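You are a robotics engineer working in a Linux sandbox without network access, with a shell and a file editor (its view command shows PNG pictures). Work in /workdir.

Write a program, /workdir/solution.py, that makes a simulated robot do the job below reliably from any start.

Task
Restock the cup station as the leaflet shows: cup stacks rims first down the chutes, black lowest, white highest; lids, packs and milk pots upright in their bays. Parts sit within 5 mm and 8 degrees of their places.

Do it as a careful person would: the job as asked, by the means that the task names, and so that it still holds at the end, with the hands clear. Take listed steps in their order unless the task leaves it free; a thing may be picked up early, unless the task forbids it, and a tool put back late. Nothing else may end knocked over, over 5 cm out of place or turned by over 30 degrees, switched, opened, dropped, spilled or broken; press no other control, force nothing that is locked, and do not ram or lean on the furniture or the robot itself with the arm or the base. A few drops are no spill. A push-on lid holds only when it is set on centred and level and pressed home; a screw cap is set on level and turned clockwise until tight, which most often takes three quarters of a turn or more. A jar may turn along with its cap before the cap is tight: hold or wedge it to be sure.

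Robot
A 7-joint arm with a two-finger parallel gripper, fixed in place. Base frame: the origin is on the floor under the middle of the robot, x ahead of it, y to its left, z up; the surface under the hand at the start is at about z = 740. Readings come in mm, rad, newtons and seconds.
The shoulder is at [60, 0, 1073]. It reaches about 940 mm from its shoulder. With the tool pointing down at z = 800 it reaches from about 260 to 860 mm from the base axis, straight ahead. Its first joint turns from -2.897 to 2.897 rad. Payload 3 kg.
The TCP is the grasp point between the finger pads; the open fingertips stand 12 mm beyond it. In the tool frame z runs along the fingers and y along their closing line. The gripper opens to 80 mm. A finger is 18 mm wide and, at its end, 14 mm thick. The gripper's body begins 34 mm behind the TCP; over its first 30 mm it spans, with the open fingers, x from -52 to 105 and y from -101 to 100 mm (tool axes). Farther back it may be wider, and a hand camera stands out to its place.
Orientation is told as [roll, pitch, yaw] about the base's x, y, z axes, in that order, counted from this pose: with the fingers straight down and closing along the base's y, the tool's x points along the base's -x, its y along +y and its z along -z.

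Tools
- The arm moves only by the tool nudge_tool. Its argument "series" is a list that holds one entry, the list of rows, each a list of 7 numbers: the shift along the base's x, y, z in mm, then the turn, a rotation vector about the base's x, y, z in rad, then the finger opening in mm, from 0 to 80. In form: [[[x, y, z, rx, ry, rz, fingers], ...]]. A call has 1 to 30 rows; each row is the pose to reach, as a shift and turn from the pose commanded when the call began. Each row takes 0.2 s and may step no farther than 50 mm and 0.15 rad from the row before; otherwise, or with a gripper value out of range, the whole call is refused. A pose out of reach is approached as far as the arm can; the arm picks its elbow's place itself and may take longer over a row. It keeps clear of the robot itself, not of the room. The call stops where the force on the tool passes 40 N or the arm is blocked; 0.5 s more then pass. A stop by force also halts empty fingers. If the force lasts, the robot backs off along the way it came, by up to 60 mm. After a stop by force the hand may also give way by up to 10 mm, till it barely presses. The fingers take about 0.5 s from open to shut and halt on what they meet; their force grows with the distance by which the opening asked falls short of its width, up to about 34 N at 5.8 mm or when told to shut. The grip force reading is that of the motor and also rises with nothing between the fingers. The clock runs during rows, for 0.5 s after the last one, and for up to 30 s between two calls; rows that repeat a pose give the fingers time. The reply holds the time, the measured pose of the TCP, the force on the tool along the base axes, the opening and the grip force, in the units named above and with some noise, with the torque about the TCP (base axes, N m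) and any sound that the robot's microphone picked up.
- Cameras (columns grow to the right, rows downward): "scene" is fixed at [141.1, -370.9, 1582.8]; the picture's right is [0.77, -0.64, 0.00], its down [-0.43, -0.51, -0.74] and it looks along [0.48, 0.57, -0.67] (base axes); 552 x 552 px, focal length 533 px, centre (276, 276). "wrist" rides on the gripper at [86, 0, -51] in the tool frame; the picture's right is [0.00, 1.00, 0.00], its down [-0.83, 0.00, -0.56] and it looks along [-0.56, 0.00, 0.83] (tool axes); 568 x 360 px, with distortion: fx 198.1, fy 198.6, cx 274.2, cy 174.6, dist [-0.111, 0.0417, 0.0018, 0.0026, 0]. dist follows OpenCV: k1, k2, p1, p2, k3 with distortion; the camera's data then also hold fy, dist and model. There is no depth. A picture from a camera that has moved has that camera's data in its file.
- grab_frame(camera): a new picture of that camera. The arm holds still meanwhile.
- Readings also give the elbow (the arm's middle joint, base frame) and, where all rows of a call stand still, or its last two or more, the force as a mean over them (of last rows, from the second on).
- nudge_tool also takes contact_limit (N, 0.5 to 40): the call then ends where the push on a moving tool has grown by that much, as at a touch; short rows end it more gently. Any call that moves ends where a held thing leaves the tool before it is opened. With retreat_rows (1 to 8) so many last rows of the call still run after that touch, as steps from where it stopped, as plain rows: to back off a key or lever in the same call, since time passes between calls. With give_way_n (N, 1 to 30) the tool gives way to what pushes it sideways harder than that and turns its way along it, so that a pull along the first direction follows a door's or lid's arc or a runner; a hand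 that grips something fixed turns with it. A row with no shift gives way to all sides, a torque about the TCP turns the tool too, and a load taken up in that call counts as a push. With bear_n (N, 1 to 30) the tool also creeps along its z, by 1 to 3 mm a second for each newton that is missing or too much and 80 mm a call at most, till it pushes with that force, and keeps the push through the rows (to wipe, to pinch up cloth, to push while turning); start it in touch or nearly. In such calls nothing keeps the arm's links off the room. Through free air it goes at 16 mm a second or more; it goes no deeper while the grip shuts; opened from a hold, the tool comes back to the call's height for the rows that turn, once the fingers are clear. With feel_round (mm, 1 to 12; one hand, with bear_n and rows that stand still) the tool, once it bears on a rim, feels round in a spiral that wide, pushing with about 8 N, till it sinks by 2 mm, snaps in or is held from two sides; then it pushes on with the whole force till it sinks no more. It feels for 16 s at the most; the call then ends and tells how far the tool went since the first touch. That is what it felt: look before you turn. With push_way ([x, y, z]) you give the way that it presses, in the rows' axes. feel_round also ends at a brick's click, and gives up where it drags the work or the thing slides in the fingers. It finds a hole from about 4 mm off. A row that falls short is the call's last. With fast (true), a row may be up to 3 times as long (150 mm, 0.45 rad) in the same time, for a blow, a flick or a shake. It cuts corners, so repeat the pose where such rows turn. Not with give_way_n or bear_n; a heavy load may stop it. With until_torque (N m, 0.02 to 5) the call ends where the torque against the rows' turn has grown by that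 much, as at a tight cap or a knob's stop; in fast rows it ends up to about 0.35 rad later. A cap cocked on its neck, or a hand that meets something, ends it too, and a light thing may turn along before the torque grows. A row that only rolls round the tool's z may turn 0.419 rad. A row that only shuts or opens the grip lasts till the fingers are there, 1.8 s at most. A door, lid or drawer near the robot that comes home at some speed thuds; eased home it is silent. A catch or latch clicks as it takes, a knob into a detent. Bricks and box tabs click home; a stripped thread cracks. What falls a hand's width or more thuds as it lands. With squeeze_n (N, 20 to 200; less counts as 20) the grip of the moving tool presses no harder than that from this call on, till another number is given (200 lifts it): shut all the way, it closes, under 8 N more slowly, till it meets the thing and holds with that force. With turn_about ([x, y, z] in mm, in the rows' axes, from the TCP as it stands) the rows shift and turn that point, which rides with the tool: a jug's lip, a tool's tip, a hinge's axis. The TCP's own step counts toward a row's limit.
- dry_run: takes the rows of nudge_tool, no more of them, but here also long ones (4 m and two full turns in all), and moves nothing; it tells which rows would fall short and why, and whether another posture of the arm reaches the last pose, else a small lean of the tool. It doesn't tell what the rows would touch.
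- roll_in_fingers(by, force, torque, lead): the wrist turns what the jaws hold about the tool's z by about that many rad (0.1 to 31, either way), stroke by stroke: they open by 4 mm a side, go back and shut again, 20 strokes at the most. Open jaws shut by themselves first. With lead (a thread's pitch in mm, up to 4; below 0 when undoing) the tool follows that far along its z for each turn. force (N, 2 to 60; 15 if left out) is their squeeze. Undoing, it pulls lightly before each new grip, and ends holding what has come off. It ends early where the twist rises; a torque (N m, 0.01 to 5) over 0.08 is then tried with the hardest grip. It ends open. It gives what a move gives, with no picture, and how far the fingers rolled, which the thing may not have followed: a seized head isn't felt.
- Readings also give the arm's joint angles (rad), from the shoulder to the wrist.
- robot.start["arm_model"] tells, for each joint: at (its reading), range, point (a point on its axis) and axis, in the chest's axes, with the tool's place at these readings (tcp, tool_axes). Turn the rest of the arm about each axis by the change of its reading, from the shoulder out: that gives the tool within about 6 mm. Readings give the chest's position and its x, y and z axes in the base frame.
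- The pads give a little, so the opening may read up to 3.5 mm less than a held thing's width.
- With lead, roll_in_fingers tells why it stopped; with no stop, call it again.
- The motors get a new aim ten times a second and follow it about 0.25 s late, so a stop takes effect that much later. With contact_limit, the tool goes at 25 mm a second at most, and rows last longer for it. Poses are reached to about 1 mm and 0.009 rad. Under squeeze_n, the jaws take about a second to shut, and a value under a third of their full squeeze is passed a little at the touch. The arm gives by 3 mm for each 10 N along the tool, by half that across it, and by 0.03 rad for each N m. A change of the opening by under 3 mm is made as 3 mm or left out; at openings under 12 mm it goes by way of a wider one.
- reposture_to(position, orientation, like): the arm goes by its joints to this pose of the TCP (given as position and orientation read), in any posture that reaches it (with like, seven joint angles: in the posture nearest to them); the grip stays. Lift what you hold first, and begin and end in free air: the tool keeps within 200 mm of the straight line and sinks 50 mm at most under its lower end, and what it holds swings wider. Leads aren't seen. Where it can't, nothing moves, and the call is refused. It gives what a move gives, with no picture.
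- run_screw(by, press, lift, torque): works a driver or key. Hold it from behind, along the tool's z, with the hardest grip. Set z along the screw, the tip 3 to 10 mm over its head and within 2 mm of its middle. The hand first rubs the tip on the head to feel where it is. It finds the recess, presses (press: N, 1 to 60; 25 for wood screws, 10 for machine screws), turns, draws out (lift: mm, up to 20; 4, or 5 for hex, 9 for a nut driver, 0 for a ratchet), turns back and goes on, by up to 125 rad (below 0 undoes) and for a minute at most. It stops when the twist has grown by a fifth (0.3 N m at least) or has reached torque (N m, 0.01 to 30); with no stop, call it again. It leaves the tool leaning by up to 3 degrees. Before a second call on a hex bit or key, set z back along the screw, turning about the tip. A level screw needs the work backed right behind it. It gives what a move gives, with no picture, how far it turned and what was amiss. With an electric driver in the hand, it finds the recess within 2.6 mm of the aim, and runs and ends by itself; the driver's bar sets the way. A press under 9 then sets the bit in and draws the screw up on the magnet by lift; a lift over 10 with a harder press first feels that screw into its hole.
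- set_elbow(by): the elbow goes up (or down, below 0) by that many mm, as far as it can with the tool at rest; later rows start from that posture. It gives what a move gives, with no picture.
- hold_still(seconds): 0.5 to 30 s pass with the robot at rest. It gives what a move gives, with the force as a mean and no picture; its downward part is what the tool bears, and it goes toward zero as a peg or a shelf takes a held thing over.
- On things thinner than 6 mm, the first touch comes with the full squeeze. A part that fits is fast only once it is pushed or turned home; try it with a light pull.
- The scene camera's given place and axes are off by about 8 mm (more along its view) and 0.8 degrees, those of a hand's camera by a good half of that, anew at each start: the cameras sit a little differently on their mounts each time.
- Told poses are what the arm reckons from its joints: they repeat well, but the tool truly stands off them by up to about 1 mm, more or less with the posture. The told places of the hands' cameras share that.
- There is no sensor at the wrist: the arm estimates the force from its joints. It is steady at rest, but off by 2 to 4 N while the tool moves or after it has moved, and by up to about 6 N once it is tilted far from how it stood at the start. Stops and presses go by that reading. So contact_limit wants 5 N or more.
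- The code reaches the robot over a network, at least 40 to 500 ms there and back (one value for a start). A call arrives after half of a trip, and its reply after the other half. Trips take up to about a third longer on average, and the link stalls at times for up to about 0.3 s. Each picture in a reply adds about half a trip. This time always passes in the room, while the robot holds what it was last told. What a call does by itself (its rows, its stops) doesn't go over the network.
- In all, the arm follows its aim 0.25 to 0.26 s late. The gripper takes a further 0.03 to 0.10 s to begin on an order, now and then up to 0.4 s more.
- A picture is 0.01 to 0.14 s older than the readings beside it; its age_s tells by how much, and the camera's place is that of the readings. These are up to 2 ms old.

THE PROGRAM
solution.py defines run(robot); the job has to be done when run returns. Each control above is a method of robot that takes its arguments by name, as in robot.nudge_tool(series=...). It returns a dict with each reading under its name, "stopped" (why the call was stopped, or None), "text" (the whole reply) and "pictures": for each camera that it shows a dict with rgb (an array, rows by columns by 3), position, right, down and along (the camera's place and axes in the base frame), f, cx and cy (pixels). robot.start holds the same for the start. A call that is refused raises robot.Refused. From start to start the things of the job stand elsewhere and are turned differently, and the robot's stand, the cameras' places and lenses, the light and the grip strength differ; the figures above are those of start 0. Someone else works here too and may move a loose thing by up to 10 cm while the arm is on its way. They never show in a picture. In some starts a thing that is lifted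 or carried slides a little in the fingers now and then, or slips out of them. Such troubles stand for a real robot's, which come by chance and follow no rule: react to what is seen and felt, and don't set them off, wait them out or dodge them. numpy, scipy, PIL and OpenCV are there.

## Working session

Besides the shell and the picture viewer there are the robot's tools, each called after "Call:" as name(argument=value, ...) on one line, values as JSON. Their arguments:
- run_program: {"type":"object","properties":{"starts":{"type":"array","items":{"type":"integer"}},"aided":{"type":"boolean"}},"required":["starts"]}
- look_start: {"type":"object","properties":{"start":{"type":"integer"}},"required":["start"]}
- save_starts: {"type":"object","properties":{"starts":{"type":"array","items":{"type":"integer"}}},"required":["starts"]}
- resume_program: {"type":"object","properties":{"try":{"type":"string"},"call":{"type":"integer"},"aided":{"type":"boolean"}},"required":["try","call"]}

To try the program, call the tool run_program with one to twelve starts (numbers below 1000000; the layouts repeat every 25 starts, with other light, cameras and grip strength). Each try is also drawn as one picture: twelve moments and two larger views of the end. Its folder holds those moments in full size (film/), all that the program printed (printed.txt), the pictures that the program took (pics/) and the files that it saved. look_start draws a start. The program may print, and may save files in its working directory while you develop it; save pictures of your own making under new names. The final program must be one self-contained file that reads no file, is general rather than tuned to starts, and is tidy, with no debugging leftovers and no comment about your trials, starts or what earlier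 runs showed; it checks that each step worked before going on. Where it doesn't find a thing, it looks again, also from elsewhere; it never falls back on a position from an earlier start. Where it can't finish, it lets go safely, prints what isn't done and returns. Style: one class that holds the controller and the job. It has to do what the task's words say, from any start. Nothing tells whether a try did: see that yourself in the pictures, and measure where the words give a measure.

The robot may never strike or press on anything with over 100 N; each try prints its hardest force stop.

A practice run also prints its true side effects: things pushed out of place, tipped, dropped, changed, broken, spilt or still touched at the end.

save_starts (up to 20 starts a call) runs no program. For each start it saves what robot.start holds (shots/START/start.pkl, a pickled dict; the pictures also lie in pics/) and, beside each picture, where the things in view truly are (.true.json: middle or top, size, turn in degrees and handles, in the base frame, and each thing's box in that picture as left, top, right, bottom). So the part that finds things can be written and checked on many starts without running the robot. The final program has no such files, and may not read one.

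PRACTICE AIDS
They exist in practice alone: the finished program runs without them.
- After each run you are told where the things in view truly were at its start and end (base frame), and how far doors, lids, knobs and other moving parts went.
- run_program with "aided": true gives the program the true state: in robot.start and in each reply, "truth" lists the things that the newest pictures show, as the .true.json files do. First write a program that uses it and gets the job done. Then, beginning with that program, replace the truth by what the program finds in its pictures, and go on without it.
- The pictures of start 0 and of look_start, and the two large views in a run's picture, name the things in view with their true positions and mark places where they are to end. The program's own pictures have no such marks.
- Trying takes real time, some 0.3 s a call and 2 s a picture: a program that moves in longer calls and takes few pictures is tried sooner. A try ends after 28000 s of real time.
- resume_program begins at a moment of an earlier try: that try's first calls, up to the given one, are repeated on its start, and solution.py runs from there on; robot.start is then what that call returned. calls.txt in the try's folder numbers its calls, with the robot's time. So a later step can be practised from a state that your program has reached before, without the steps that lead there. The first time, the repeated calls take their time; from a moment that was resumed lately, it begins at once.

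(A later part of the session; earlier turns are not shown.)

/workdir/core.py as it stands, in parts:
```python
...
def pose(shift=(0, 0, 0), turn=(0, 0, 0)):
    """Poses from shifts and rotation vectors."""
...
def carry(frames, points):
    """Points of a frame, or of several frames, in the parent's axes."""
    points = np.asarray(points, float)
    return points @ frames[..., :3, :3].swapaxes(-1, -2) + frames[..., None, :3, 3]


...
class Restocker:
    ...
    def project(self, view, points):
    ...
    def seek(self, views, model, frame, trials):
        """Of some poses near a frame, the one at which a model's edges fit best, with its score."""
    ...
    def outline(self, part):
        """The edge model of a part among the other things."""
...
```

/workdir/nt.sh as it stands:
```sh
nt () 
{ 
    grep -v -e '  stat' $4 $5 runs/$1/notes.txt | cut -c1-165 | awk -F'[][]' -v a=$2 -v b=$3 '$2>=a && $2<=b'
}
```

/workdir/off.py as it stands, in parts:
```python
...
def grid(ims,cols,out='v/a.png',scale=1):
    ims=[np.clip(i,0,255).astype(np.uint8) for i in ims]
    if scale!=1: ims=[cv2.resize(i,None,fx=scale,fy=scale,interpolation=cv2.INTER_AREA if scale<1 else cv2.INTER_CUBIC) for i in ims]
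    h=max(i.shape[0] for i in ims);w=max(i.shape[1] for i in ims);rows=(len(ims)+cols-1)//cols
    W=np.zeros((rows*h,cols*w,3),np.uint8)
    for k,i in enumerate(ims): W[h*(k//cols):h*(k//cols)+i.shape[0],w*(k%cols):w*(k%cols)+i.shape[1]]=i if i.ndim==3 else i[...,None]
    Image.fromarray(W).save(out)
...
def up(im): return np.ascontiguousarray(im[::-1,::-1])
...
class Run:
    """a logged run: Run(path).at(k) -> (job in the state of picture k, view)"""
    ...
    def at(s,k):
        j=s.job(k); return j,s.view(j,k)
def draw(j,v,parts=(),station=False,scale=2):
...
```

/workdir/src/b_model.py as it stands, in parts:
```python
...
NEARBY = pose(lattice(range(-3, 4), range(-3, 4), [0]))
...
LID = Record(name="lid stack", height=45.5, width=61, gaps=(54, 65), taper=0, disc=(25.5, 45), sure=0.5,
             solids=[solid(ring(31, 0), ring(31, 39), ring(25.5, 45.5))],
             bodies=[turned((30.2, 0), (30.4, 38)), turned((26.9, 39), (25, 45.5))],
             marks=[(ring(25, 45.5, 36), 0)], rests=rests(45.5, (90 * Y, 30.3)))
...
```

```bash
cd /workdir; cat src/i_hand.py src/j_job.py src/z_run.py
```

```text
    # ----- handling the parts -----

    def sight_grip(self, view):
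        """Measures where on the pads the part was caught."""
        part, model = self.held, self.outline(self.held)
        start = view.tool @ part.hold
        offsets = np.outer(np.arange(-3, 3.1, 0.5), np.cross(view.tool[:3, 1], start[:3, 2]))
        found = self.seek([view], model, start, pose(offsets) @ start)[1]
        shift, quality = self.fit([view], model, lambda shift: pose(shift) @ found, (1, 1, 0.02), (3, 2, 1.5))
        part.pose = pose(shift) @ found if quality > 0.3 else start
        part.hold = part.grip = part.caught = inv(view.tool) @ part.pose
        return quality

    def sight_load(self, view):
        """Measures how far the held part has moved between the pads.

        A slide across them and a swing round them look much alike. The part is
        taken to have swung if it was jolted, and else to have slid.
        """
        part, model, pads = self.held, self.outline(self.held), view.tool @ PADS
        kept = view.tool @ part.grip
        if len(model(view, kept)) < 20:
            return 0
        across, axis = unit(np.cross(pads[:3, 1], kept[:3, 2])), kept[:3, 2]

        def fitted(start, slack, reaches):
            def place(numbers):
                swing = pads @ pose(Y * numbers[0], Y * numbers[1]) @ inv(pads)
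                return swing @ pose(numbers[2] * axis + numbers[3] * across) @ start

            numbers, quality = self.fit([view], model, place, slack, reaches)
            return quality, place(numbers)

        quality, part.pose = fitted(kept, (0.3, 0.012, 0.25, 0.05), (2, 1.5))
        slides = np.arange(-6, 0.3 * part.kind.height, 1.5)
        if part.kind.taper:
            slides = (part.gap - self.reading["grip_width"]) / part.kind.taper + np.arange(-7.5, 5, 1.5)
        sunk = pose([side * across - slide * axis for slide, side in product(slides, np.arange(-9, 9.1, 0.75))
                     if abs(side) < (0.1 if part.jolted else 0.8 + abs(slide))]) @ kept
        least, slack = quality + 0.12, (0.3, 0.02, 1, 0.1) if part.jolted else (0.3, 0.012, 1, 0.7)
        for swings in np.arange(-24, 25).reshape(7, 7) if part.jolted else [[0]]:
            trials = ((pads @ spin(Y, swings) @ inv(pads))[:, None] @ sunk).reshape(-1, 4, 4)
            score, frame = fitted(self.seek([view], model, kept, trials)[1], slack, (3, 2, 1.5))
            if (score := score - abs(np.mean(swings)) / 125) > max(least, quality):
                quality, part.pose = score, frame
                part.grip, part.gap = inv(view.tool) @ frame, self.reading["grip_width"]
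        part.hold, part.jolted = inv(view.tool) @ part.pose, False
        return quality

    def press(self, goal, force=7):
        """Moves the tool to a pose unless it meets something; returns how far short it stays."""
        self.glide(goal, touch=force)
        return norm(difference(self.tool(), goal)[0])

    def withdraw(self):
        """Backs out to the safe height by the way that the hand came, letting go of all but a load."""
        if self.opening == 0 and not self.held:
            self.grip(min(80, self.reading["grip_width"] + PICK_GAP))
        while self.way_out:
            self.glide(self.way_out[0])
            del self.way_out[0]
            if self.reading["stopped"]:
                raise Setback("the hand was stopped on its way up")

    def set_out(self, plan, joints):
        """Travels to where a plan begins; a plan that the arm cannot get to is avoided from then on."""
        try:
            self.travel(joints)
        except NoWay:
            self.bumps += 3 * [plan.frame @ inv(plan.hold)]
            raise

    def reach(self, plan):
        """Brings the hand close over a loose part; returns the tool's pose for touching it."""
        part, views = plan.part, []
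        grasp = inv(part.pose) @ plan.frame @ inv(plan.hold)
        self.grip(plan.opening)
        self.set_out(plan, plan.joints)
        for _ in range(2):
            views.append(self.look())
            self.review(views[-1])
            self.refine(part, views)
            self.way_out = [plan.high]
            self.settle(pose(plan.back) @ part.pose @ grasp)
        self.way_out = [self.tool(), plan.high]
        return part.pose @ grasp

    def take(self, plan):
        """Picks a part off the table; the pads turn it square to them."""
        part, axis = plan.part, plan.hold[:3, 2]
        if self.press(tool := self.reach(plan)) > 3:
            self.bumps += 3 * [tool]
            self.forget(part)
            raise Setback(f"the fingers met something on the way to the {part.sort.name}")
        part.gap = self.grip(0)
        if not part.kind.gaps[0] < part.gap < part.kind.gaps[1]:
            self.forget(part)
            raise Setback(f"the {part.sort.name} is not in the fingers")
        part.hold = PADS @ pose(turn=np.cross(axis, unit(axis * (1, 0, 1)))) @ inv(PADS) @ plan.hold
        part.tries, part.shunned, part.jolted, self.held = 0, [], part.pose[2, 2] < 0.9, part
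        self.sight_grip(self.look())
        self.way_out[-1] = plan.low
        self.withdraw()
        self.sight_load(self.look())

    def drag(self, plan):
        """Draws a low part over the table with the shut fingers on its top."""
        goal = self.reach(plan)
        self.forget(plan.part)
        if not 1 < self.press(pose(-8 * Z) @ goal) < 18:
            raise Setback(f"the fingers did not come down on the {plan.part.sort.name}")
        self.send(np.outer(np.r_[0, 0, 0, np.linspace(0, 1, 20)], (*plan.way, 0, 0, 0)),
                  bear_n=6, push_way=[0, 0, -1])
        self.way_out = [pose(plan.back) @ self.tool(), pose(plan.way) @ self.way_out[0], *self.way_out]

    def lower(self, plan, target, slack):
        """Brings the held part down as planned and lets go; target(view) tells the pose it is to get."""
        part, back = self.held, pose(plan.back)

        def aim():
            view = self.look()
            self.sight_load(view)
            if apart(part.hold, plan.hold) > 9:
                raise Setback(f"the {part.sort.name} has slid in the fingers")
            return target(view) @ inv(part.hold)

        def descend(goal, slack):
            if self.press(goal, min(7 + part.tries, 12)) > slack:
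                part.tries += 1
                self.bumps.append(tool)
                part.shunned += moved(plan.frame, part.kind.solids)
                raise Setback(f"the {part.sort.name} met something on its way down")

        self.set_out(plan, plan.low_joints)
        tool = aim()
        self.way_out = [plan.low]
        descend(back @ tool, 6)
        tool = aim()
        self.settle(back @ tool)
        self.way_out = [back @ tool, plan.low]
        descend(tool, slack)
        part.pose, self.held, self.way_out[-1] = self.tool() @ part.hold, None, plan.high
        self.grip(plan.opening)

    def occupy(self, slot, part):
        part.slot, slot.part, part.pose = slot, part, self.station @ slot.seat
        self.parts = [other for other in self.parts if other is not part] + [part]

    def confirm(self, part):
        """Whether a part is seen in its place, from where the hand is or else from the front."""
        return self.seated(part, self.look()) or any(
            self.seated(part, view) for shot in STATION_SHOTS[:5] for view in self.look_at(*shot))

    def put(self, slot, plan):
        """Puts the held part in its place; each new try aims a little differently."""
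        part = self.held
        inward, back = HANDLING[part.kind.name].probes[part.tries]
        goal = slot.seat @ pose((-inward if slot.seat[0, 3] > 0 else inward, back, 0)) @ inv(self.station @ slot.seat) @ plan.frame
        self.lower(plan, lambda view: self.sight_station(view) @ goal, 6)
        self.occupy(slot, part)
        self.withdraw()
        if not self.confirm(part):
            self.forget(part)
            raise Setback(f"the {part.sort.name} is not seen in its place")

    def set_down(self):
        """Sets the held part on a free patch of the table, feeling for the table."""
        part, plan = self.held, self.plan_set_down(self.held)
        if not plan:
            raise Setback(f"there is no room to set the {part.sort.name} down")

        def target(view):
            self.review(view)
            return pose(-1.5 * Z) @ plan.frame

        self.lower(plan, target, 6 + SAG * part.kind.height)
        self.forget(part)

    def slide_station(self, goal):
        """Slides the station to a pose, holding it by the wall between two of its empty bays."""
        high = pose(150 * Z) @ DIVIDER
        joints, reached = self.postures((self.station @ high)[None])
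        if not reached[0]:
            raise Setback("the station is out of reach")
        self.grip(16)
        self.travel(joints[0])
        self.way_out = [self.tool()]
        self.glide(self.station @ pose(40 * Z) @ DIVIDER)
        start = self.sight_station(self.look())
        self.settle(start @ pose(25 * Z) @ DIVIDER)
        if self.press(start @ DIVIDER) > 3 or self.grip(0) > 6:
            raise Setback("the fingers did not get hold of the station")
        for _ in range(3):
            short = self.press(goal @ DIVIDER, 38)
            if not 1.5 < short < 15:
                break
        self.shift_station(self.tool() @ inv(DIVIDER))
        self.way_out, self.unsure = [self.station @ high], True
        if short > 15:
            raise Setback("the station does not slide all the way")

    # ----- the job -----

    def scan_table(self, turn=0):
        """Pictures of the whole table, from the robot's side or turned from that by some degrees."""
        views = []
        for spot in TABLE_SPOTS:
            x, y, _ = (carry(self.station, [spot])[0] - self.shoulder) @ self.station[:3, :3]
            views += self.look_at(spot, 350, np.arctan2(y, x) / DEG - 90 + turn, 10)
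        return views

    def survey(self):
        """Finds the station, the shelf and the parts."""
        pictures, tried = self.robot.start["pictures"], []
        first = [self.view(pictures["wrist"]), self.view(pictures["scene"], on_hand=False)]
        for _, guess in self.guess_station(first):
            if len(tried) == 3 or any(apart(guess, other) < 50 for other in tried):
                continue
            tried.append(guess)
            self.station, self.shelf, mount = guess, moved(guess, [SHELF_ZONE]), self.mount
            close = [view for shot in STATION_SHOTS for view in self.look_at(*shot)]
            wide = self.scan_table()
            if len(close) > 2:
                self.station = self.seek_station(close[0], 40, 7.5)[1]
                if self.calibrate(close + wide[2:6]) > 0.45:
                    self.home, self.empty_views = self.station, close
                    self.find_shelf(close[5:6] + wide[:1] + wide[4:5] + wide[-2:])
                    return self.find_parts(close + wide)
            self.mount = mount
        raise Setback("the station is not found")

    def search(self, slot):
        """Looks for the parts that were lost from sight, round the places where they were."""
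        views, places = [], []
        for part in list(self.lost):
            if all(norm((part.pose - place)[:2, 3]) > 100 for place in places):
                places.append(part.pose)
                x, y, _ = carry(inv(self.station), [part.pose[:3, 3]])[0]
                for side, tilt in ((0, -12), (70, -5), (-70, 20)):
                    for view in self.look_at((x, y, 30), 330, side, tilt):
                        views.append(view)
                        self.absent(view, part.pose)
        lost, self.lost, self.close_ups = self.lost, [], views
        self.find_parts(views)
        for part, before in product(self.loose(), lost):
            if part.sort is before.sort and norm((part.pose - before.pose)[:3, 3]) < 3:
                part.distinct = min(part.distinct, before.distinct)
        for part in lost:
            place = part.slot or slot
            if self.missing(part.sort) and part.sort is place.sort and not place.part:
                self.occupy(place, part)
                if not self.confirm(part):
                    self.parts.pop()
                    place.part = None
        if sorts := [sort for sort in SORTS if self.missing(sort) and any(part.sort is sort for part in lost)]:
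            self.close_ups += self.find_on_station(sorts)

    def clear_station(self):
        """Takes up a part that lies about on the station; tells whether it did."""
        fallen = [part for part in self.loose() if self.altitude(part) > 5]
        for roll, leans in product((0, 12, 22, 35), (STANDING_LEANS, LAYING_LEANS)):
            if plan := self.plan_clearing(fallen, 0, leans=leans, roll=roll, gap=9):
                self.take(plan)
                return True
        return False

    def make_room(self, slot):
        """Frees a part that stands too close behind the station; tells whether it did anything.

        While the bays for the packs are empty, the station may be slid aside and back for that.
        """
        hemmed, movable = self.hemmed_in(), slot is self.steps[2][0]
        plan = self.plan_clearing(hemmed)
        if plan and plan.room < 4 and slot.sort.kind is CUP:
            plan = None
        if hemmed and movable and not plan:
            goal, blockers = self.plan_slide(hemmed[0])
            if goal is not None and not blockers and apart(goal, self.station) > 15:
                self.slide_station(goal)
                return True
            plan = self.plan_clearing(blockers)
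            hemmed[0].hemmed = bool(plan)
            if not plan:
                return True
        if plan:
            self.take(plan)
        elif movable and apart(self.home, self.station) > 15:
            self.slide_station(self.home)
        else:
            return False
        return True

    def fetch(self, slot):
        """Takes up a part for a place, or moves one that has to be moved first."""
        if not self.loose(slot.sort):
            self.setbacks = PATIENCE
            raise Setback(f"a {slot.sort.name} is not to be found")
        self.errand = self.plan_transfer(slot, self.loose(slot.sort))
        if self.errand:
            return self.take(self.errand.pick)
        parts = self.hindrances(slot)
        fallen = [part for part in parts if part.pose[2, 2] < 0.9]
        for roll in (0, 12, 22):
            if plan := (self.plan_clearing(parts, roll=roll)
                        or self.plan_clearing(fallen, leans=LAYING_LEANS, roll=roll)):
                return self.take(plan)
            if plan := next(filter(None, map(self.plan_drag, parts)), None):
                return self.drag(plan)
        self.setbacks += PATIENCE // 3
        for part in parts:
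            self.forget(part)
        raise Setback(f"there is no way to bring a {slot.sort.name} to its place")

    def deliver(self, slot):
        """Puts the held part in a place if it belongs there and can be got in; else sets it down.

        All but a cup stack have to be held as planned, and must not have slid.
        """
        part, plan = self.held, None
        firm = part.kind is CUP or self.errand and apart(part.grip, part.caught) < 12
        if part.sort is slot.sort and part.tries < len(PROBES) and firm:
            if self.errand and self.setbacks < 2 and apart(self.errand.release.hold, part.hold) < 6:
                plan = self.errand.release
            else:
                plan = self.plan_release(part, slot, part.hold)
        if plan:
            self.put(slot, plan)
        else:
            self.set_down()

    def advance(self, slot):
        """Does the next thing toward filling a place."""
        self.withdraw()
        if self.unsure:
            self.locate_station()
        elif self.lost:
            self.search(slot)
        elif self.held:
            self.deliver(slot)
        elif self.wanted() and self.scans < len(SCAN_TURNS):
            self.scans += 1
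            self.find_parts(self.close_ups + self.scan_table(SCAN_TURNS[self.scans - 1]))
        else:
            self.errand = None
            if not self.clear_station() and not self.make_room(slot):
                self.fetch(slot)

    def fill(self, slot):
        """Fills a place, unless setbacks pile up."""
        self.setbacks, self.bumps = 0, []
        for _ in range(4 * PATIENCE):
            if slot.part or self.setbacks > PATIENCE:
                break
            try:
                self.advance(slot)
            except Setback as setback:
                self.setbacks += 1
                self.report(setback)

    def free_hand(self):
        """Sets down what is still held, and takes the open hand clear of everything."""
        for _ in range(3):
            try:
                self.withdraw()
                if self.held:
                    self.set_down()
                    self.withdraw()
                return self.grip(80)
            except Setback as setback:
                self.report(setback)

    def inspect(self):
        """The places in which pictures from the front do not show their parts."""
        self.free_hand()
        views = [view for shot in STATION_SHOTS[2::-1] for view in self.look_at(*shot)]
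        return [slot for slot in self.slots
                if not (slot.part and any(self.seated(slot.part, view) for view in views))]

    @staticmethod
    def report(text):
        print(text)

    def restock(self):
        """Does the job, goes once more over what an inspection finds amiss, and tells what is left."""
        amiss = self.slots
        try:
            self.survey()
            for _ in range(2):
                for slot in amiss:
                    self.fill(slot)
                amiss = self.inspect()
                for slot in amiss:
                    if slot.part:
                        self.forget(slot.part)
                if not amiss:
                    return self.report("the station is restocked")
        except (Setback, self.robot.Refused) as setback:
            self.report(setback)
            self.free_hand()
        self.report("not done: " + ", ".join(slot.sort.name for slot in amiss))


def run(robot):
    Restocker(robot).restock()
```

```bash
cd /workdir; cat src/g_parts.py src/g_rests.py
```

```text
    # ----- finding the parts -----

    def furniture(self):
        return moved(self.station, TOWERS + [PACK_BAYS, PLATE] + LID_BAYS) + self.shelf

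    def tones(self, view):
        """Lightness and warmth of each pixel, against the table's colour in that picture."""
        if view.tones is None:
            spots = carry(self.station, lattice(range(-600, 601, 30), range(-220, 400, 30), [0]))
            spots = spots[self.in_sight(view, spots, self.furniture() + moved(self.station, [FOOT]))]
            if len(spots) > 15:
                white = np.median(sample(view.smooth, self.project(view, spots)), 0)
            else:
                white = np.percentile(view.smooth, 85, axis=(0, 1))
            colour = view.smooth / np.maximum(white, 30).astype(np.float32)
            light = colour.mean(2)
            view.tones = np.dstack([light, (colour[..., 0] - colour[..., 2]) / (light + 0.03)])
        return view.tones

    @staticmethod
    def painted(tones, paint):
        return ((tones > paint[::2]) & (tones < paint[1::2])).all(-1)

    def outline(self, part):
        """The edge model of a part among the other things."""
        others = self.furniture() + self.part_solids(part)

        def model(view, frame):
            eye = carry(inv(frame), [self.eye(view)[:3, 3]])[0]
            step = max(1.5, norm(eye - Z * part.kind.height / 2) / 70)
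            lines = [(silhouette(body.corners, eye, 0, step), body) for body in part.sort.outlined]
            lines += [(edge(mark, contrast * (part is self.held), step), None) for mark, contrast in part.kind.marks
                      if (eye[2] > mark[0, 2] + 5 if mark[0, 2] else eye[2] < -5)]
            edges = np.vstack([
                line[~hidden(eye, line[:, :3], [body for body in part.kind.bodies if body is not own])]
                for line, own in lines])
            return edges[self.in_sight(view, carry(frame, edges[:, :3]), others)]

        return model

    def colour_share(self, part, frame, patch, paint, views):
        """The share of a patch of a part at some pose that shows a paint; None if it is not in sight."""
        others = self.furniture() + self.part_solids(part)
        points, normals, hits = carry(frame, patch[:, :3]), patch[:, 3:] @ frame[:3, :3].T, []
        for view in views:
            slant = (unit(self.eye(view)[:3, 3] - points) * normals).sum(1)
            seen = points[((slant > 0.25) | (slant == 0)) & self.in_sight(view, points, others)]
            hits += list(self.painted(self.pick_pixels(self.tones(view), self.project(view, seen)), paint))
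        return np.mean(hits) if len(hits) > 4 else None

    def colour_match(self, part, views):
        """How well a part shows the paints of its sort; it is in doubt while its first patch is hidden."""
        first, *others = (self.colour_share(part, part.pose, *patch, views) for patch in part.sort.patches)
        return min(share for share in (0.4 if first is None else first, *others) if share is not None)

    def best_views(self, part, views, count=4):
        """The pictures that show most of a part from nearest."""
        model = self.outline(part)
        middle = carry(part.pose, [Z * part.kind.height / 2])
        near = [view for view in views if self.in_sight(view, middle, [])[0]]
        sizes = [len(model(view, part.pose)) for view in near]
        return [near[k] for k in np.argsort(sizes)[::-1][:count] if sizes[k] > 12]

    def likeness(self, part, views, quality):
        """How well a part's edges and colours fit the pictures, given the quality of its last fit."""
        edges = 0.55 * self.seek(views, self.outline(part), part.pose, part.pose[None])[0] + 0.6 * quality
        witnesses = min(1, 0.7 * len(views))
        return edges * witnesses * min(1, 0.2 + self.colour_match(part, views)) * self.room_for(part)

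    def refine(self, part, views):
        """Shifts and turns a part on the table till it fits the pictures; tells how well."""
        start = part.pose

        def place(numbers):
            frame = pose(turn=Z * numbers[2]) @ start
            frame[:3, 3] = start[:3, 3] + (*numbers[:2], 0)
            return frame

        slack = (5, 5, 1e-6 if part.kind.disc and abs(start[2, 2]) > 0.95 else 0.15)
        numbers, quality = self.fit(views, self.outline(part), place, slack, (3, 2, 1.5))
        part.pose = place(numbers)
        return quality

    def peaks(self, views, z, solids, measure, least):
        """The places on the table over which a measure peaks, taken where pictures fall on a level plane."""
        grid = self.floor_grid(self.station, np.arange(-640, 640, 2.0), np.arange(-330, 420, 2.0), z)
        coarse, total, weights = grid[2::5, 2::5], 0, 0.4
        for view in views:
            eye = self.eye(view)[:3, 3]
            flat, valid = self.flatten(view, np.dstack([view.smooth, self.filled(view)]), grid)
            free = ~hidden(eye, coarse.reshape(-1, 3), solids).reshape(coarse.shape[:2])
            steep = free * unit(eye - coarse)[..., 2].clip(0) ** 3
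            weight = cv2.erode(cv2.resize(steep, valid.shape[::-1]) * valid, np.ones((9, 9)))
            down, across = np.gradient(flat[..., :3], axis=(0, 1))
            slopes = (across + 1j * down) * (weight > 0)[..., None]
            power = (np.abs(slopes) ** 2).sum(2) + (view.grain / 1.5) ** 2
            total = total + weight * measure((slopes ** 2).sum(2) / power, flat[..., 3])
            weights = weights + weight
        score = blur(total / weights, 0.8)
        found = (score == cv2.dilate(score, np.ones((21, 21)))) & (score > least)
        spots = (grid[found] - z * Z)[np.argsort(-score[found])]
        return spots[clearance(spots[:, None] + 3 * Z, moved(self.station, [FOOT]) + self.part_solids(), 10) > 8]

    def filled(self, view):
        """Where a picture shows the colour of a pack's filling."""
        return np.any([self.painted(self.tones(view), paint) for paint in (WOOD, GOLD, NAVY)], 0)

    def hints(self, kind, views):
        """Places where a part of some kind may stand, by its round top or its filling's colour."""
        radius, z = kind.disc or (0, 75)
        offsets = np.arange(-16, 17) * 2.0
        spokes = offsets + 1j * offsets[:, None]
        kernel = np.exp(-((np.abs(spokes) - radius) / 1.8) ** 2)
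        kernel = kernel / kernel.sum() * np.exp(2j * np.angle(spokes))

        def measure(edges, filled):
            if kind.disc:
                return cv2.filter2D(edges.real, -1, kernel.real) + cv2.filter2D(edges.imag, -1, kernel.imag)
            return blur(filled, 5) - 0.5 * blur(filled, 16)

        return self.peaks(views, z, self.furniture(), measure, 0.13)

    def odd_spots(self, views):
        """Places where edges run in all directions although no known thing is there."""
        def measure(edges, _):
            return blur(np.abs(edges), 11) - np.hypot(blur(edges.real, 11), blur(edges.imag, 11))

        return self.peaks(views, 20, self.furniture() + self.part_solids(), measure, 0.03)

    def room_for(self, part):
        """Whether an account of a part leaves room for the things that are known."""
        points = carry(part.pose, np.vstack([part.kind.points, part.kind.height / 2 * Z]))[None]
        return clearance(points, moved(self.station, CORE) + self.shelf + self.part_solids(part), 1)[0] > -4.5

    def classify(self, part, sorts, views):
        """Gives a part the sort whose colours it shows best; tells how well."""
        matches = []
        for part.sort in sorts:
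            matches.append(self.colour_match(part, views))
        part.sort = sorts[np.argmax(matches)]
        return max(matches)

    @staticmethod
    def account(sort, frame):
        return Record(kind=sort.kind, sort=sort, pose=frame, slot=None, hemmed=None, distinct=0.3, score=0)

    def examine(self, sorts, rest, spot, span, views):
        """The best account of a part of one of some like sorts that rests in some way near a spot."""
        part = self.account(sorts[0], pose(spot) @ rest)
        near = self.best_views(part, views)
        if not near or span < 20 and self.classify(part, sorts, near) < 0.15:
            return part
        model, steps = self.outline(part), range(-span, span + 1, 3)
        shifts = pose(lattice(steps, steps, [0]))
        yaws = range(0, 360 if abs(rest[2, 2]) < 0.95 else 1 if part.kind.disc else 180, 10)
        trials = [self.seek(near, model, frame, shifts @ frame) for frame in pose(spot) @ spin(Z, yaws) @ rest]
        accounts = []
        for _, frame in sorted(trials, key=lambda trial: -trial[0])[:1 + len(trials) // 8]:
            accounts.append(account := copy(part))
            account.pose = frame
            near = self.best_views(account, views) if span > 20 else near
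            self.classify(account, sorts, near)
            account.score = self.likeness(account, near, self.refine(account, near))
        best = max(accounts, key=lambda account: account.score)
        if span > 20 and best.score > 0.15:
            tipped = self.tipped(best, self.best_views(best, views))
            if tipped.score > best.score + 0.08 and -4 < self.altitude(tipped) < 10:
                return tipped
        return best

    def tipped(self, part, views):
        """An account of a part as it fits the pictures when it need not rest level."""
        middle, tipped = pose(Z * part.kind.height / 2), copy(part)

        def place(numbers):
            return part.pose @ middle @ pose(numbers[:3], numbers[3:]) @ inv(middle)

        slack = (5, 5, 5, 0.2, 0.2, 1e-6 if part.kind.disc else 0.2)
        numbers, quality = self.fit(views, self.outline(part), place, slack, (4, 3, 2, 1.5, 1.5))
        tipped.pose = place(numbers)
        tipped.score = self.likeness(tipped, views, quality)
        return tipped

    @staticmethod
    def altitude(part):
        return carry(part.pose, part.kind.points)[:, 2].min() - TABLE

    def missing(self, sort):
        return sort.count - sum(part.sort is sort for part in self.parts)

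    def forget(self, part):
        """Notes that a part has to be looked for."""
        self.parts = [other for other in self.parts if other is not part]
        self.lost.append(part)
        self.scans = 0
        if part.slot:
            part.slot.part = None

    def presence(self, part, view):
        """How well a picture shows a part where it is believed to be; 1 if it cannot tell."""
        model = self.outline(part)
        if norm(self.eye(view)[:3, 3] - part.pose[:3, 3]) > 450 or len(model(view, part.pose)) < 35:
            return 1
        return self.seek([view], model, part.pose, NEARBY @ part.pose)[0]

    def seated(self, part, view):
        """Whether a picture shows a part in its place, by its edges and the colour of its top."""
        score, frame = self.seek([view], self.outline(part), part.pose, part.pose @ NEARBY)
        top = max(part.sort.patches, key=lambda patch: patch[0][0, 2])
        return score > part.sort.seated and (self.colour_share(part, frame, *top, [view]) or 0) > 0.4

    def absent(self, view, place):
        """Forgets the loose parts near a pose that a picture does not show, and returns them."""
        gone = [part for part in self.loose() if norm((part.pose - place)[:2, 3]) < NEAR
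                and self.presence(part, view) < part.distinct]
        for part in gone:
            part.distinct -= 0.12
            self.forget(part)
        return gone

    def review(self, view):
        """Checks that the loose parts near the hand are still where they were."""
        if gone := self.absent(view, view.tool):
            raise Setback(f"the {gone[0].sort.name} is not seen where it was")

    def wanted(self):
        """The sorts of which parts are missing, in one list for each kind."""
        groups = [[sort for sort in sorts if self.missing(sort)] for sorts in (CUPS, PACKS, LIDS, [MILK])]
        return list(filter(None, groups))

    def adopt(self, accounts, least=None):
        """Takes the accounts that are sure, or over some score, for true: the best first, and none that clash."""
        for part in sorted(accounts, key=lambda part: -part.score):
            new = self.missing(part.sort) and all(part is not known for known in self.parts)
            if new and part.score > (least or part.kind.sure) and self.room_for(part):
                self.parts.append(part)

    def find_parts(self, views):
        """Adds the missing parts that the pictures show: the plainly upright ones, then the others.

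        A lid stack looks much the same standing and lying, so both are weighed. A faint
        account is believed only once the whole table has been scanned for a better one.
        """
        accounts = [self.examine(sorts, np.eye(4), spot, 0 if sorts[0].kind.disc else 15, views)
                    for sorts in self.wanted()
                    for spot in self.hints(sorts[0].kind, views)[:6 + sum(map(self.missing, sorts))]]
        accounts += [self.examine([part.sort], LID.rests[1], part.pose[:3, 3], 21, views)
                     for part in accounts if part.kind is LID and part.score > LIKENESS]
        self.adopt(accounts)
        for spot in self.odd_spots(views)[:3 + sum(map(self.missing, SORTS))] if self.wanted() else []:
            accounts += [self.examine(sorts, rest, spot, max(21, int(0.4 * sorts[0].kind.height)), views)
                         for sorts in self.wanted() for rest in sorts[0].kind.rests]
            self.adopt(accounts)
        self.adopt(accounts, LIKENESS + 0.05 * (len(SCAN_TURNS) - self.scans))

    # ----- finding parts that fell on the station -----

    def compare(self):
        """Pictures of the station like the first ones, with maps of what has changed for no known reason."""
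        views, window = [], np.ones((5, 5), np.uint8)
        for empty in self.empty_views:
            for view in self.look_from(empty.joints[None], 12):
                old = empty.smooth * np.median(view.smooth / (empty.smooth + 1), axis=(0, 1))
                gap = np.maximum(view.smooth - cv2.dilate(old, window), cv2.erode(old, window) - view.smooth)
                change = np.minimum(norm(gap.clip(0), axis=2) / (0.25 * old.mean(2) + 10), 1)
                telling = cv2.erode(self.beside(view, self.part_solids()) * empty.free, window, borderValue=0)
                view.change = np.where(telling, change, 0.4).astype(np.float32)
                views.append(view)
        return views

    def changed_spots(self, views):
        """The points over the station that have changed in most pictures."""
        spots = carry(self.station, lattice(range(-140, 141, 5), range(-115, 111, 5), range(20, 151, 5)))
        votes = np.mean([self.pick_pixels(blur(view.change, 7), self.project(view, spots)) for view in views], 0)
        votes[clearance(spots[:, None], moved(self.station, CORE[:-7]) + self.part_solids(), 10) < 8] = 0
        for _ in range(3):
            yield (spot := spots[votes.argmax()])
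            votes[norm(spots - spot, axis=1) < 40] = 0

    def jitter(self, kind, frames, size, count):
        """For each of some poses of a part, itself and others that are shifted and turned at random."""
        steps = self.random.normal(0, size, (*frames.shape[:-2], count, 6))
        steps[..., 0, :] = 0
        turns = steps[..., 3:] * (1, 1, not kind.disc) * 2.5 / kind.height
        middle = pose(Z * kind.height / 2)
        return frames[..., None, :, :] @ middle @ pose(steps[..., :3], turns) @ inv(middle)

    def cover(self, sort, frames, views):
        """For poses of a part, how well it would account for the changes and the colours in the pictures."""
        points, middle = sort.kind.points, Z * sort.kind.height / 2
        body = middle + 0.85 * (points[::len(points) // 40] - middle)
        total = 0
        for view in views:
            total += self.pick_pixels(view.change, self.project(view, carry(frames, body))).mean(-1)
            for patch, paint in sort.patches:
                shown = view.change * self.painted(self.tones(view), paint)
                total += 0.3 * self.pick_pixels(shown, self.project(view, carry(frames, patch[::3, :3]))).mean(-1)
        return total

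    def hunt(self, sort, spot, views):
        """The best account of a part that rests in any way round a point."""
        kind, turns = sort.kind, Rotation.random(60, self.random).as_rotvec()
        frames = pose(spot, turns) @ pose(-Z * kind.height / 2)
        for size in (8, 8, 5, 5, 3, 3):
            trials = self.jitter(kind, frames, size, 40)
            covers = self.cover(sort, trials, views)
            frames = trials[np.arange(len(frames)), covers.argmax(1)]
        accounts = [self.account(sort, frame) for frame in frames[np.argsort(-covers.max(1))]]
        near = self.best_views(accounts[0], views)
        for size, count in ((3, 40), (2.5, 20), (1.5, 8)):
            for part in accounts[:count]:
                part.score, part.pose = self.seek(
                    near, self.outline(part), part.pose, self.jitter(kind, part.pose, size, 300))
            accounts = sorted(accounts[:count], key=lambda part: -part.score)
        return max((self.tipped(part, near) for part in accounts), key=lambda part: part.score)

    def find_on_station(self, sorts):
        """Adds missing parts that rest on the station, in their places or not."""
        views = self.compare()
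        for spot, sort in product(self.changed_spots(views) if len(views) > 2 else [], sorts):
            if self.missing(sort):
                self.adopt([self.hunt(sort, spot, views)], LIKENESS)
        for part, slot in product(self.loose(), self.slots):
            if part.sort is slot.sort and not slot.part and self.in_place(part, slot):
                self.occupy(slot, part)
        return views

    def in_place(self, part, slot):
        """Whether an account of a part agrees with a place."""
        offset, middle = inv(self.station @ slot.seat) @ part.pose, Z * part.kind.height / 2
        return norm(carry(offset, [middle]) - middle) < 5.5 and offset[2, 2] > np.cos(10 * DEG)
```

```bash
cd /workdir; cat devbase.py dev4.py | head -220; cat off.py; cat r3.py; cat w6.py
```

```text
import pickle, time, sys, traceback
np.set_printoptions(precision=1,suppress=True,linewidth=200)
def err(A,B):
    D=inv(A)@B; return np.r_[D[:3,3],Rotation.from_matrix(D[:3,:3]).as_rotvec()/DEG]
class Logged(Restocker):
    def __init__(s,robot):
        s.log=[]; s.notes=[]; s.t0=time.time(); super().__init__(robot)
    def note(s,*a):
        s.notes.append(f'[{len(s.log)}] '+' '.join(str(round(float(x),2) if isinstance(x,(float,np.floating)) else x) for x in a))
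    CAP=3600
    def advance(s,slot):
        if time.time()-s.t0>s.CAP: raise RuntimeError('time cap')
        super().advance(slot)
    def at(s,p): return carry(inv(s.station),[p[:3,3]])[0].round()
    def state(s):
        return dict(mount=s.mount,station=s.station,home=s.home,shelf=s.shelf,lost=[(p.sort.name,p.pose) for p in s.lost],parts=[(p.sort.name,p.pose,[k for k,q in enumerate(s.slots) if q is p.slot],p.hold if p is s.held else None) for p in s.parts])
    def look(s):
        if s.held: s.held.pose=s.tool()@s.held.hold
        r=s.robot.grab_frame(camera="wrist"); p=r['pictures']['wrist']; v=s.view(p); v.truth=r.get('truth'); v.n=len(s.log)
        f=sys._getframe(1); names=[]
        while f and len(names)<4: names.append(f.f_code.co_name); f=f.f_back
        s.log.append(dict(tag=' '.join(names),picture={k:x for k,x in p.items() if k!='rgb'},reading={k:x for k,x in s.reading.items() if k not in('pictures','truth')},truth=r.get('truth'),state=s.state()))
        return v
    def sight_load(s,view,*a,**k):
        q=super().sight_load(view,*a,**k); p=s.held
        s.note('  load',q,err(PADS,p.hold@inv(p.nominal)@PADS),s.reading['grip_width']); return q
    def fit_station(s,views):
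        f,q=super().fit_station(views); s.note('  stat',q,err(s.station,f)[[0,1,2,5]]); return f,q
    def presence(s,part,view):
        q=super().presence(part,view)
        if q<0.4: s.note('  faint',part.sort.name,s.at(part.pose),q)
        return q
    def heed(s,r):
        if r['stopped']: s.note('  STOP',r['stopped'][:70],r['wrist_force'],s.at(pose(r['position'])))
        super().heed(r)
    def swing(s,q,stride=1.0):
        if stride<1: s.note('  REFUSED',s.joints(),q)
        super().swing(q,stride)
        if np.abs(s.joints()-q).max()>0.1: s.note('  posture off',s.joints(),q)
    def grip(s,o):
        w=super().grip(o)
        if o==0: s.note('  width',w)
        return w
    def take(s,plan):
        part=plan.part; part.nominal=plan.hold; g=inv(plan.hold)@PADS@inv(DOWN); a=Rotation.from_matrix(g[:3,:3]).as_euler('ZYX',degrees=True)
        s.note('TAKE' if s.errand else 'RESCUE',part.sort.name,s.at(part.pose),'room',plan.room,'level',g[2,3],'skew/lean/roll',a,'q',plan.joints)
        return super().take(plan)
    def put(s,slot,plan):
        s.note('PUT',[k for k,q in enumerate(s.slots) if q is slot],'room',plan.room,'q',plan.joints); return super().put(slot,plan)
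    def set_down(s):
        p=s.held; s.note('SET DOWN'); super().set_down(); s.note('  at',s.at(p.pose))
    def drag(s,plan):
        s.note('DRAG',plan.part.sort.name,s.at(plan.part.pose),'room',plan.room,'way',plan.way@s.station[:3,:3]); super().drag(plan); s.note('  dragged',s.reading['wrist_force'],s.reading['text'][:0])
    def seated(s,part,view):
        q=super().seated(part,view)
        if not q: s.note('  unseen',part.sort.name,s.at(part.pose),s.seek([view],s.outline(part),part.pose,part.pose@NEARBY)[0],s.colour_share(part,part.pose,*max(part.sort.patches,key=lambda p:p[0][0,2]),[view]))
        return q
    def slide_station(s,goal):
        s.note('SLIDE',err(s.home,goal)); super().slide_station(goal); s.note('  slid',s.reading['wrist_force'])
    def find_parts(s,views):
        old=list(s.parts); super().find_parts(views); s.found(old)
    def find_on_station(s,sorts):
        old=list(s.parts); s.note('HUNT',[x.name for x in sorts]); v=super().find_on_station(sorts); s.found(old); return v
    def found(s,old):
        s.note('FOUND',len(s.parts),[(p.sort.name,s.at(p.pose).tolist(),round(float(p.score),2),round(float(p.pose[2,2]),1)) for p in s.parts if not any(p is o for o in old)] if old else min([p.score for p in s.parts]+[9]))
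    def report(s,t):
        s.note('SETBACK',t); print(f'[{len(s.log)}]',str(t)[:70],end='; ')
    def save(s):
        pickle.dump(dict(start={k:x for k,x in s.robot.start.items() if k!='pictures'},log=s.log,end=s.state()),open('log.pkl','wb'))
        open('notes.txt','w').write('\n'.join(s.notes)+'\n')
Job=Logged
def run(robot):
    j=Job(robot)
    try: j.restock()
    except Exception as e: j.note('ERR',traceback.format_exc()); print('ERR',repr(e))
    j.save(); print('filled',sum(bool(x.part) for x in j.slots),round(time.time()-j.t0),j.reading['clock'])
class Dropper(Logged):
    """lets go of the load at a random point of its way, to practise the recovery"""
    KINDS=('pack','lid stack','pot'); SHARE=0.35; CAP=3000
    def __init__(s,robot):
        super().__init__(robot); s.dice=np.random.default_rng(int(abs(robot.start['position'][0]*10)+time.time())%100000); s.done=set(); s.now=None; s.drops=[]
    def fill(s,slot):
        s.now=[k for k,q in enumerate(s.slots) if q is slot][0]; super().fill(slot)
    def travel(s,goal):
        if not s.held or s.now in s.done or not s.errand: return super().travel(goal)
        s.done.add(s.now)
        if s.dice.random()>s.SHARE or (s.KINDS and s.held.kind.name not in s.KINDS): return super().travel(goal)
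        stops=[s.joints()]+s.find_route(goal); P=s.forward(np.array(stops))[0][:,:3,3]; L=np.r_[0,np.cumsum(norm(np.diff(P,axis=0),axis=1))]
        d=s.dice.random()*L[-1]; k=np.searchsorted(L,d)-1; f=(d-L[k])/(L[k+1]-L[k])
        for q in stops[1:k+1]: s.swing(q)
        f0=max(0,f-40/(L[k+1]-L[k])); f1=min(1,f+40/(L[k+1]-L[k])); s.swing(stops[k]+(stops[k+1]-stops[k])*f0)
        sh,tu=difference(s.tool(),s.forward((stops[k]+(stops[k+1]-stops[k])*f1)[None])[0][0]); n=max(3,int(norm(tu)/0.14)+1); part=s.held
        s.opening=min(80,part.gap+14); rows=[[*map(float,np.r_[sh,tu]*(i+1)/n),float(s.opening)] for i in range(n)]
        s.held=None; s.reading=s.robot.nudge_tool(series=[rows]); part.pose=s.tool()@part.hold; s.forget(part)
        s.note('DROP',s.now,part.sort.name,s.at(part.pose)); s.drops.append(s.now)
        raise Setback('dropped')
    def report(s,t):
        s.note('SETBACK',t)
        if 'not done' in str(t): print(t)
    def save(s):
        super().save(); print('drops',s.drops,'unfilled',[k for k,q in enumerate(s.slots) if not q.part])
Job=Dropper
import pickle, json, glob, time, sys
from core import *
from PIL import Image
class Fake:
    def __init__(s,start): s.start=start
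def job(i,cls=Restocker): return cls(Fake(pickle.load(open(f'shots/{i}/start.pkl','rb'))))
def truth(i): return json.load(open(f'shots/{i}/pics/000_scene.true.json'))['things']
def stpose(things):
    st=[x for x in things if 'station' in x['name']][0]
    return pose((*st['centre'][:2],740))@spin(Z,st['yaw'])
def err(A,B):
    D=inv(A)@B; return np.r_[D[:3,3],Rotation.from_matrix(D[:3,:3]).as_rotvec()/DEG]
def grid(ims,cols,out='v/a.png',scale=1):
    ims=[np.clip(i,0,255).astype(np.uint8) for i in ims]
    if scale!=1: ims=[cv2.resize(i,None,fx=scale,fy=scale,interpolation=cv2.INTER_AREA if scale<1 else cv2.INTER_CUBIC) for i in ims]
    h=max(i.shape[0] for i in ims);w=max(i.shape[1] for i in ims);rows=(len(ims)+cols-1)//cols
    W=np.zeros((rows*h,cols*w,3),np.uint8)
    for k,i in enumerate(ims): W[h*(k//cols):h*(k//cols)+i.shape[0],w*(k%cols):w*(k%cols)+i.shape[1]]=i if i.ndim==3 else i[...,None]
    Image.fromarray(W).save(out)
np.set_printoptions(precision=2,suppress=True,linewidth=200)
def dataset(path,cls=Restocker):
    d=pickle.load(open(path+'/log.pkl','rb')); j=cls(Fake(dict(d['start'],**d['log'][0]['reading'],pictures=dict(wrist=d['log'][0]['picture'])))); vs=[]
    for e in d['log']:
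        j.reading=e['reading']; v=j.view(e['picture']); v.tag=e['tag']; v.truth=e.get('truth'); v.entry=e; vs.append(v)
    return j,vs,d
def up(im): return np.ascontiguousarray(im[::-1,::-1])
def true_parts(things):
    out=[]
    for t in things:
        n=t['name']
        if 'station' in n or 'leaf' in n: continue
        kind=CUP if 'cup' in n else LID if 'lid' in n else POT if 'pot' in n else PACK
        out.append(Record(kind=kind,sort=n.split()[0],pose=pose((*t['centre'][:2],740))@spin(Z,t['yaw'])))
    return out
class Run:
    """a logged run: Run(path).at(k) -> (job in the state of picture k, view)"""
    def __init__(s,path,cls=Restocker):
        s.path='runs/'+path; s.d=pickle.load(open(s.path+'/log.pkl','rb')); s.log=s.d['log']; s.cls=cls
        s.files=sorted(glob.glob(s.path+'/pics/*_wrist.png'),key=lambda f:int(f.split('/')[-1].split('_')[0]))[-len(s.log):]
    def rigid(s):
        if not hasattr(s,'_r'):
            R=[]
            for e in s.log:
                rd=e['reading']; T=pose(rd['position'],Rotation.from_euler('xyz',rd['orientation']).as_rotvec())@DOWN; R.append((inv(T)@Restocker.told(e['picture']))[:3,:3])
            s._r=pose((86.2,0,-50.47),Rotation.from_matrix(np.array(R)).mean().as_rotvec())
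        return s._r
    def rgb(s,k): return np.array(Image.open(s.files[k]).convert('RGB'))
    def job(s,k):
        j=s.cls(Fake(dict(s.d['start'],pictures=dict(wrist=s.log[0]['picture'])))); e=s.log[k]; st=e['state']; j.reading=e['reading']; j.mount,j.station,j.shelf=st['mount'],st['station'],st['shelf']
        if np.abs(st['mount'][:3,3]).max()<30: j.mount=s.rigid()@st['mount']
        for n,p,sl,h in st['parts']:
            so=[x for x in SORTS if x.name==n][0]; q=Record(kind=so.kind,sort=so,pose=p,slot=j.slots[sl[0]] if sl else None,score=1,hold=h,grip=h,hemmed=None,distinct=.3,tries=0,shunned=[],jolted=False,gap=e['reading']['grip_width']); j.parts.append(q)
            if sl: j.slots[sl[0]].part=q
            if h is not None: j.held=q
        return j
    def view(s,j,k):
        r=j.reading; j.reading=s.log[k]['reading']; v=j.view(dict(s.log[k]['picture'],rgb=s.rgb(k))); j.reading=r; v.truth=s.log[k]['truth']; v.n=k; return v
    def at(s,k):
        j=s.job(k); return j,s.view(j,k)
def draw(j,v,parts=(),station=False,scale=2):
    im=cv2.resize(np.clip(v.rgb,0,255).astype(np.uint8),None,fx=scale,fy=scale,interpolation=cv2.INTER_CUBIC)
    sets=[(carry(p.pose,j.outline(p)(v,p.pose)[:,:3]),(255,0,0)) for p in parts]
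    if station: sets.append((carry(j.station,j.station_edges(v,j.station)[:,:3]),(0,255,0)))
    for pts,c in sets:
        for x,y in ((j.project(v,pts)+.5)*scale-.5).round().astype(int):
            if 0<=x<im.shape[1] and 0<=y<im.shape[0]: im[y,x]=c
    return im
from off import *
ims=[]
for a in sys.argv[2:]:
    n,ks=a.split(':'); r=Run(n)
    for k in ks.split(','): ims.append(up(r.rgb(int(k))))
grid(ims,int(sys.argv[1]),scale=0.8 if int(sys.argv[1])>2 else 1)
from off import *
import re
def check(j,part,v):
    model=j.outline(part); sc,fr=j.seek([v],model,part.pose,part.pose@NEARBY)
    mid=pose(Z*part.kind.height/2)
    place=lambda n: fr@mid@pose(n[:3],n[3:])@inv(mid)
    n0,q0=j.fit([v],model,place,(1,1,.3,.02,.02,.02),(2,1.5)); 
    n,q=j.fit([v],model,place,(4,4,4,.2,.2,.1),(5,4,3,2,1.5))
    D=inv(part.pose@mid)@place(n)@mid
    return sc,q0,q,norm(D[:3,3]),np.arccos(min(1,D[2,2]))/DEG,len(model(v,fr))
for name in sys.argv[1:]:
    r=Run(name); rows={}
    for k,e in enumerate(r.log):
        if e['tag'].startswith('confirm put'):
            j,v=r.at(k); part=j.parts[-1]; rows.setdefault(part.sort.name.replace('brown ','').replace('stirrer ','').replace('sugar ','').replace('coffee ','').replace('white cup','cup'),[]).append((k,*check(j,part,v)))
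    for n,R in rows.items():
        R=np.array(R)
        if 'lid' in n: print(name,n,*['[%d sc%.2f q0%.2f q%.2f d%.0f a%.0f]'%tuple(x[:6]) for x in R])
        else: print(name,n,'min sc %.2f q0 %.2f q %.2f'%tuple(R[:,1:4].min(0)),'max gain %.2f d %.0f a %.0f'%((R[:,3]-R[:,2]).max(),*R[:,4:6].max(0)))
```

```bash
cd /workdir; . nt.sh; nt 020_start54 215 285 -e '  load' | cut -c1-150
```

```text
[215]   faint black lid stack [ 394. -192.   30.] 0.24
[215] SETBACK the black lid stack is not seen where it was
[218] FOUND 19 [('black lid stack', [412.0, -186.0, 0.0], 0.55, 1.0)]
[218] TAKE black lid stack [ 412. -186.    0.] room 12.0 level 35.0 skew/lean/roll [ 0. 30.  0.] q [-0.3  0.  -0.   2.7 -0.9  0.7 -0.7]
[218]   posture off [-0.4  0.   0.1  2.7 -0.9  0.7 -0.7] [-0.3  0.  -0.   2.7 -0.9  0.7 -0.7]
[220]   width 59.5
[222] PUT [13] room 7.83 q [ 0.5  0.3 -0.   2.3 -1.5  0.6 -0.9]
[222]   posture off [ 0.4  0.   0.1  2.7 -1.5  0.4 -0.9] [ 0.5  0.  -0.   2.7 -1.5  0.4 -0.9]
[225]   unseen black lid stack [ 70. -23.   8.] 0.53 0.0
[226]   unseen black lid stack [ 70. -23.   8.] 0.29 0.95
[227]   unseen black lid stack [ 70. -23.   8.] 0.22 1.0
[228]   unseen black lid stack [ 70. -23.   8.] 0.33 1.0
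[229]   unseen black lid stack [ 70. -23.   8.] 0.45 0.5
[230]   unseen black lid stack [ 70. -23.   8.] 0.2 1.0
[230] SETBACK the black lid stack is not seen in its place
[231]   posture off [ 0.4 -0.1 -0.1  2.3  0.1  0.9 -1. ] [ 0.3 -0.1  0.   2.3  0.1  0.9 -1. ]
[232]   posture off [ 0.3  0.1 -0.2  2.1  0.4  1.1  1.1] [0.1 0.1 0.  2.1 0.4 1.1 1.2]
[233] FOUND 18 []
[234] TAKE white lid stack [ 125. -183.    0.] room 12.0 level 35.0 skew/lean/roll [  0. -20.   0.] q [ 2.2  0.5 -1.5  2.8  0.3  0.5  1.6]
[235]   faint white lid stack [ 125. -183.    0.] 0.38
[236]   width 59.4
[238] PUT [14] room 6.4 q [ 0.6  0.3 -0.1  2.4 -0.2  0.1  0.4]
[241]   unseen white lid stack [  0. -23.   8.] 0.66 0.0
[242] TAKE milk pot [-260. -195.    0.] room 12.0 level 23.0 skew/lean/roll [  0. -15.   0.] q [ 1.   0.5 -0.   2.1 -0.4  0.3  0.8]
[244]   width 36.7
[246] PUT [15] room 7.5 q [ 0.7  0.4 -0.   2.4 -0.1  0.1  0.3]
[249]   unseen milk pot [-75. -86.  11.] 0.85 0.0
[250] TAKE milk pot [  45. -171.    0.] room 12.0 level 23.0 skew/lean/roll [ 0. 35.  0.] q [ 0.7  0.1 -0.   2.6 -1.4  0.6 -0.7]
[252]   width 37.0
[254] PUT [16] room 10.23 q [ 0.5  0.3 -0.   2.5 -1.6  0.4 -0.7]
[257] TAKE milk pot [-122. -205.    0.] room 12.0 level 23.0 skew/lean/roll [0. 0. 0.] q [ 0.9  0.3 -0.   2.4  0.   0.5  1.3]
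[259]   width 36.5
[261] PUT [17] room 5.5 q [ 0.6  0.4 -0.   2.3  0.   0.5  1.3]
[264] TAKE milk pot [305. -43.   0.] room 12.0 level 23.0 skew/lean/roll [0. 0. 0.] q [-0.1  0.3 -0.   2.4  0.   0.4 -0.9]
[264]   posture off [ 0.   0.  -0.1  2.4  0.   0.7 -0.9] [-0.1  0.  -0.   2.4  0.   0.7 -0.9]
[266]   width 36.7
[268] PUT [18] room 5.5 q [ 0.5  0.3 -0.   2.4  0.   0.4 -0.2]
[268]   posture off [ 0.1 -0.1  0.1  2.8  0.   0.4 -0.6] [ 0.2 -0.1  0.   2.8  0.   0.4 -0.6]
[271]   unseen milk pot [ 25. -86.  11.] 0.93 0.06
[275]   unseen white cup stack [-174.   85.  127.] 0.23 None
[275]   unseen white cup stack [-174.   85.  127.] 0.0 None
[275]   unseen black cup stack [174. -11.  31.] 0.0 None
[275]   unseen brown cup stack [174.  37.  79.] 0.0 None
[275]   unseen white cup stack [174.  85. 127.] 0.0 None
[275]   unseen white cup stack [174.  85. 127.] 0.1 None
[275]   unseen black lid stack [-70. -23.   8.] 0.34 1.0
[275]   unseen black lid stack [ 70. -23.   8.] 0.39 1.0
[275]   unseen black lid stack [ 70. -23.   8.] 0.23 1.0
[275]   unseen black lid stack [ 70. -23.   8.] 0.32 1.0
[277]   posture off [ 0.3  0.1 -0.1  2.1  0.4  1.1  1.2] [0.1 0.1 0.  2.1 0.4 1.1 1.2]
[278] FOUND 18 []
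[282]   unseen white cup stack [-174.   85.  127.] 0.23 None
[282]   unseen white cup stack [-174.   85.  127.] 0.0 None
[282]   unseen black cup stack [174. -11.  31.] 0.0 None
[282]   unseen brown cup stack [174.  37.  79.] 0.0 None
[282]   unseen white cup stack [174.  85. 127.] 0.0 None
[282]   unseen white cup stack [174.  85. 127.] 0.15 None
[282]   unseen black lid stack [-70. -23.   8.] 0.33 1.0
[282]   unseen black lid stack [ 70. -23.   8.] 0.38 1.0
[282]   unseen black lid stack [ 70. -23.   8.] 0.24 1.0
[282]   unseen black lid stack [ 70. -23.   8.] 0.25 1.0
[282] SETBACK not done: black lid stack
```

```bash
cd /workdir; cat > x1.py <<'E'
from off import *
r=Run(sys.argv[1]); ims=[]
for k in map(int,sys.argv[2].split(',')):
    j,v=r.at(k); ps=[p for p in j.parts if p.slot and p.kind is LID]
    im=draw(j,v,ps,scale=3); c=j.project(v,carry(j.station,[[0,-23,30]]))[0]*3
    x0=int(np.clip(c[0]-300,0,im.shape[1]-600)); y0=int(np.clip(c[1]-170,0,im.shape[0]-340))
    ims.append(up(im[y0:y0+340,x0:x0+600]))
    print(k,[ (round(j.seek([v],j.outline(p),p.pose,p.pose@NEARBY)[0],2)) for p in ps])
    if k==int(sys.argv[2].split(',')[-1]):
        for t in v.truth:
            if 'lid' in t['name']: print(t['name'],carry(inv(j.station),[t['centre']])[0],{a:b for a,b in t.items() if a in('tilt','yaw','size')})
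grid(ims,2)
E
python x1.py 020_start54 224,225,226,228,229,274
```

```text
224 [np.float64(0.31), np.float64(0.53)]
225 [np.float64(0.33), np.float64(0.29)]
226 [np.float64(0.51), np.float64(0.22)]
228 [np.float64(0.45), np.float64(0.45)]
229 [np.float64(0.31), np.float64(0.2)]
274 [np.float64(0.37), np.float64(0.32), np.float64(0.84)]
black espresso lid stack [ 70.65 -20.11  31.  ] {'size': [61.0, 61.0, 46.0], 'yaw': 34.0, 'tilt': 180}
white espresso lid stack [  0.65 -24.13  31.  ] {'size': [61.0, 61.0, 46.0], 'yaw': 9.0, 'tilt': 0}
black espresso lid stack [-72.35 -21.15  31.  ] {'size': [61.0, 61.0, 46.0], 'yaw': 177.0, 'tilt': 0}
```

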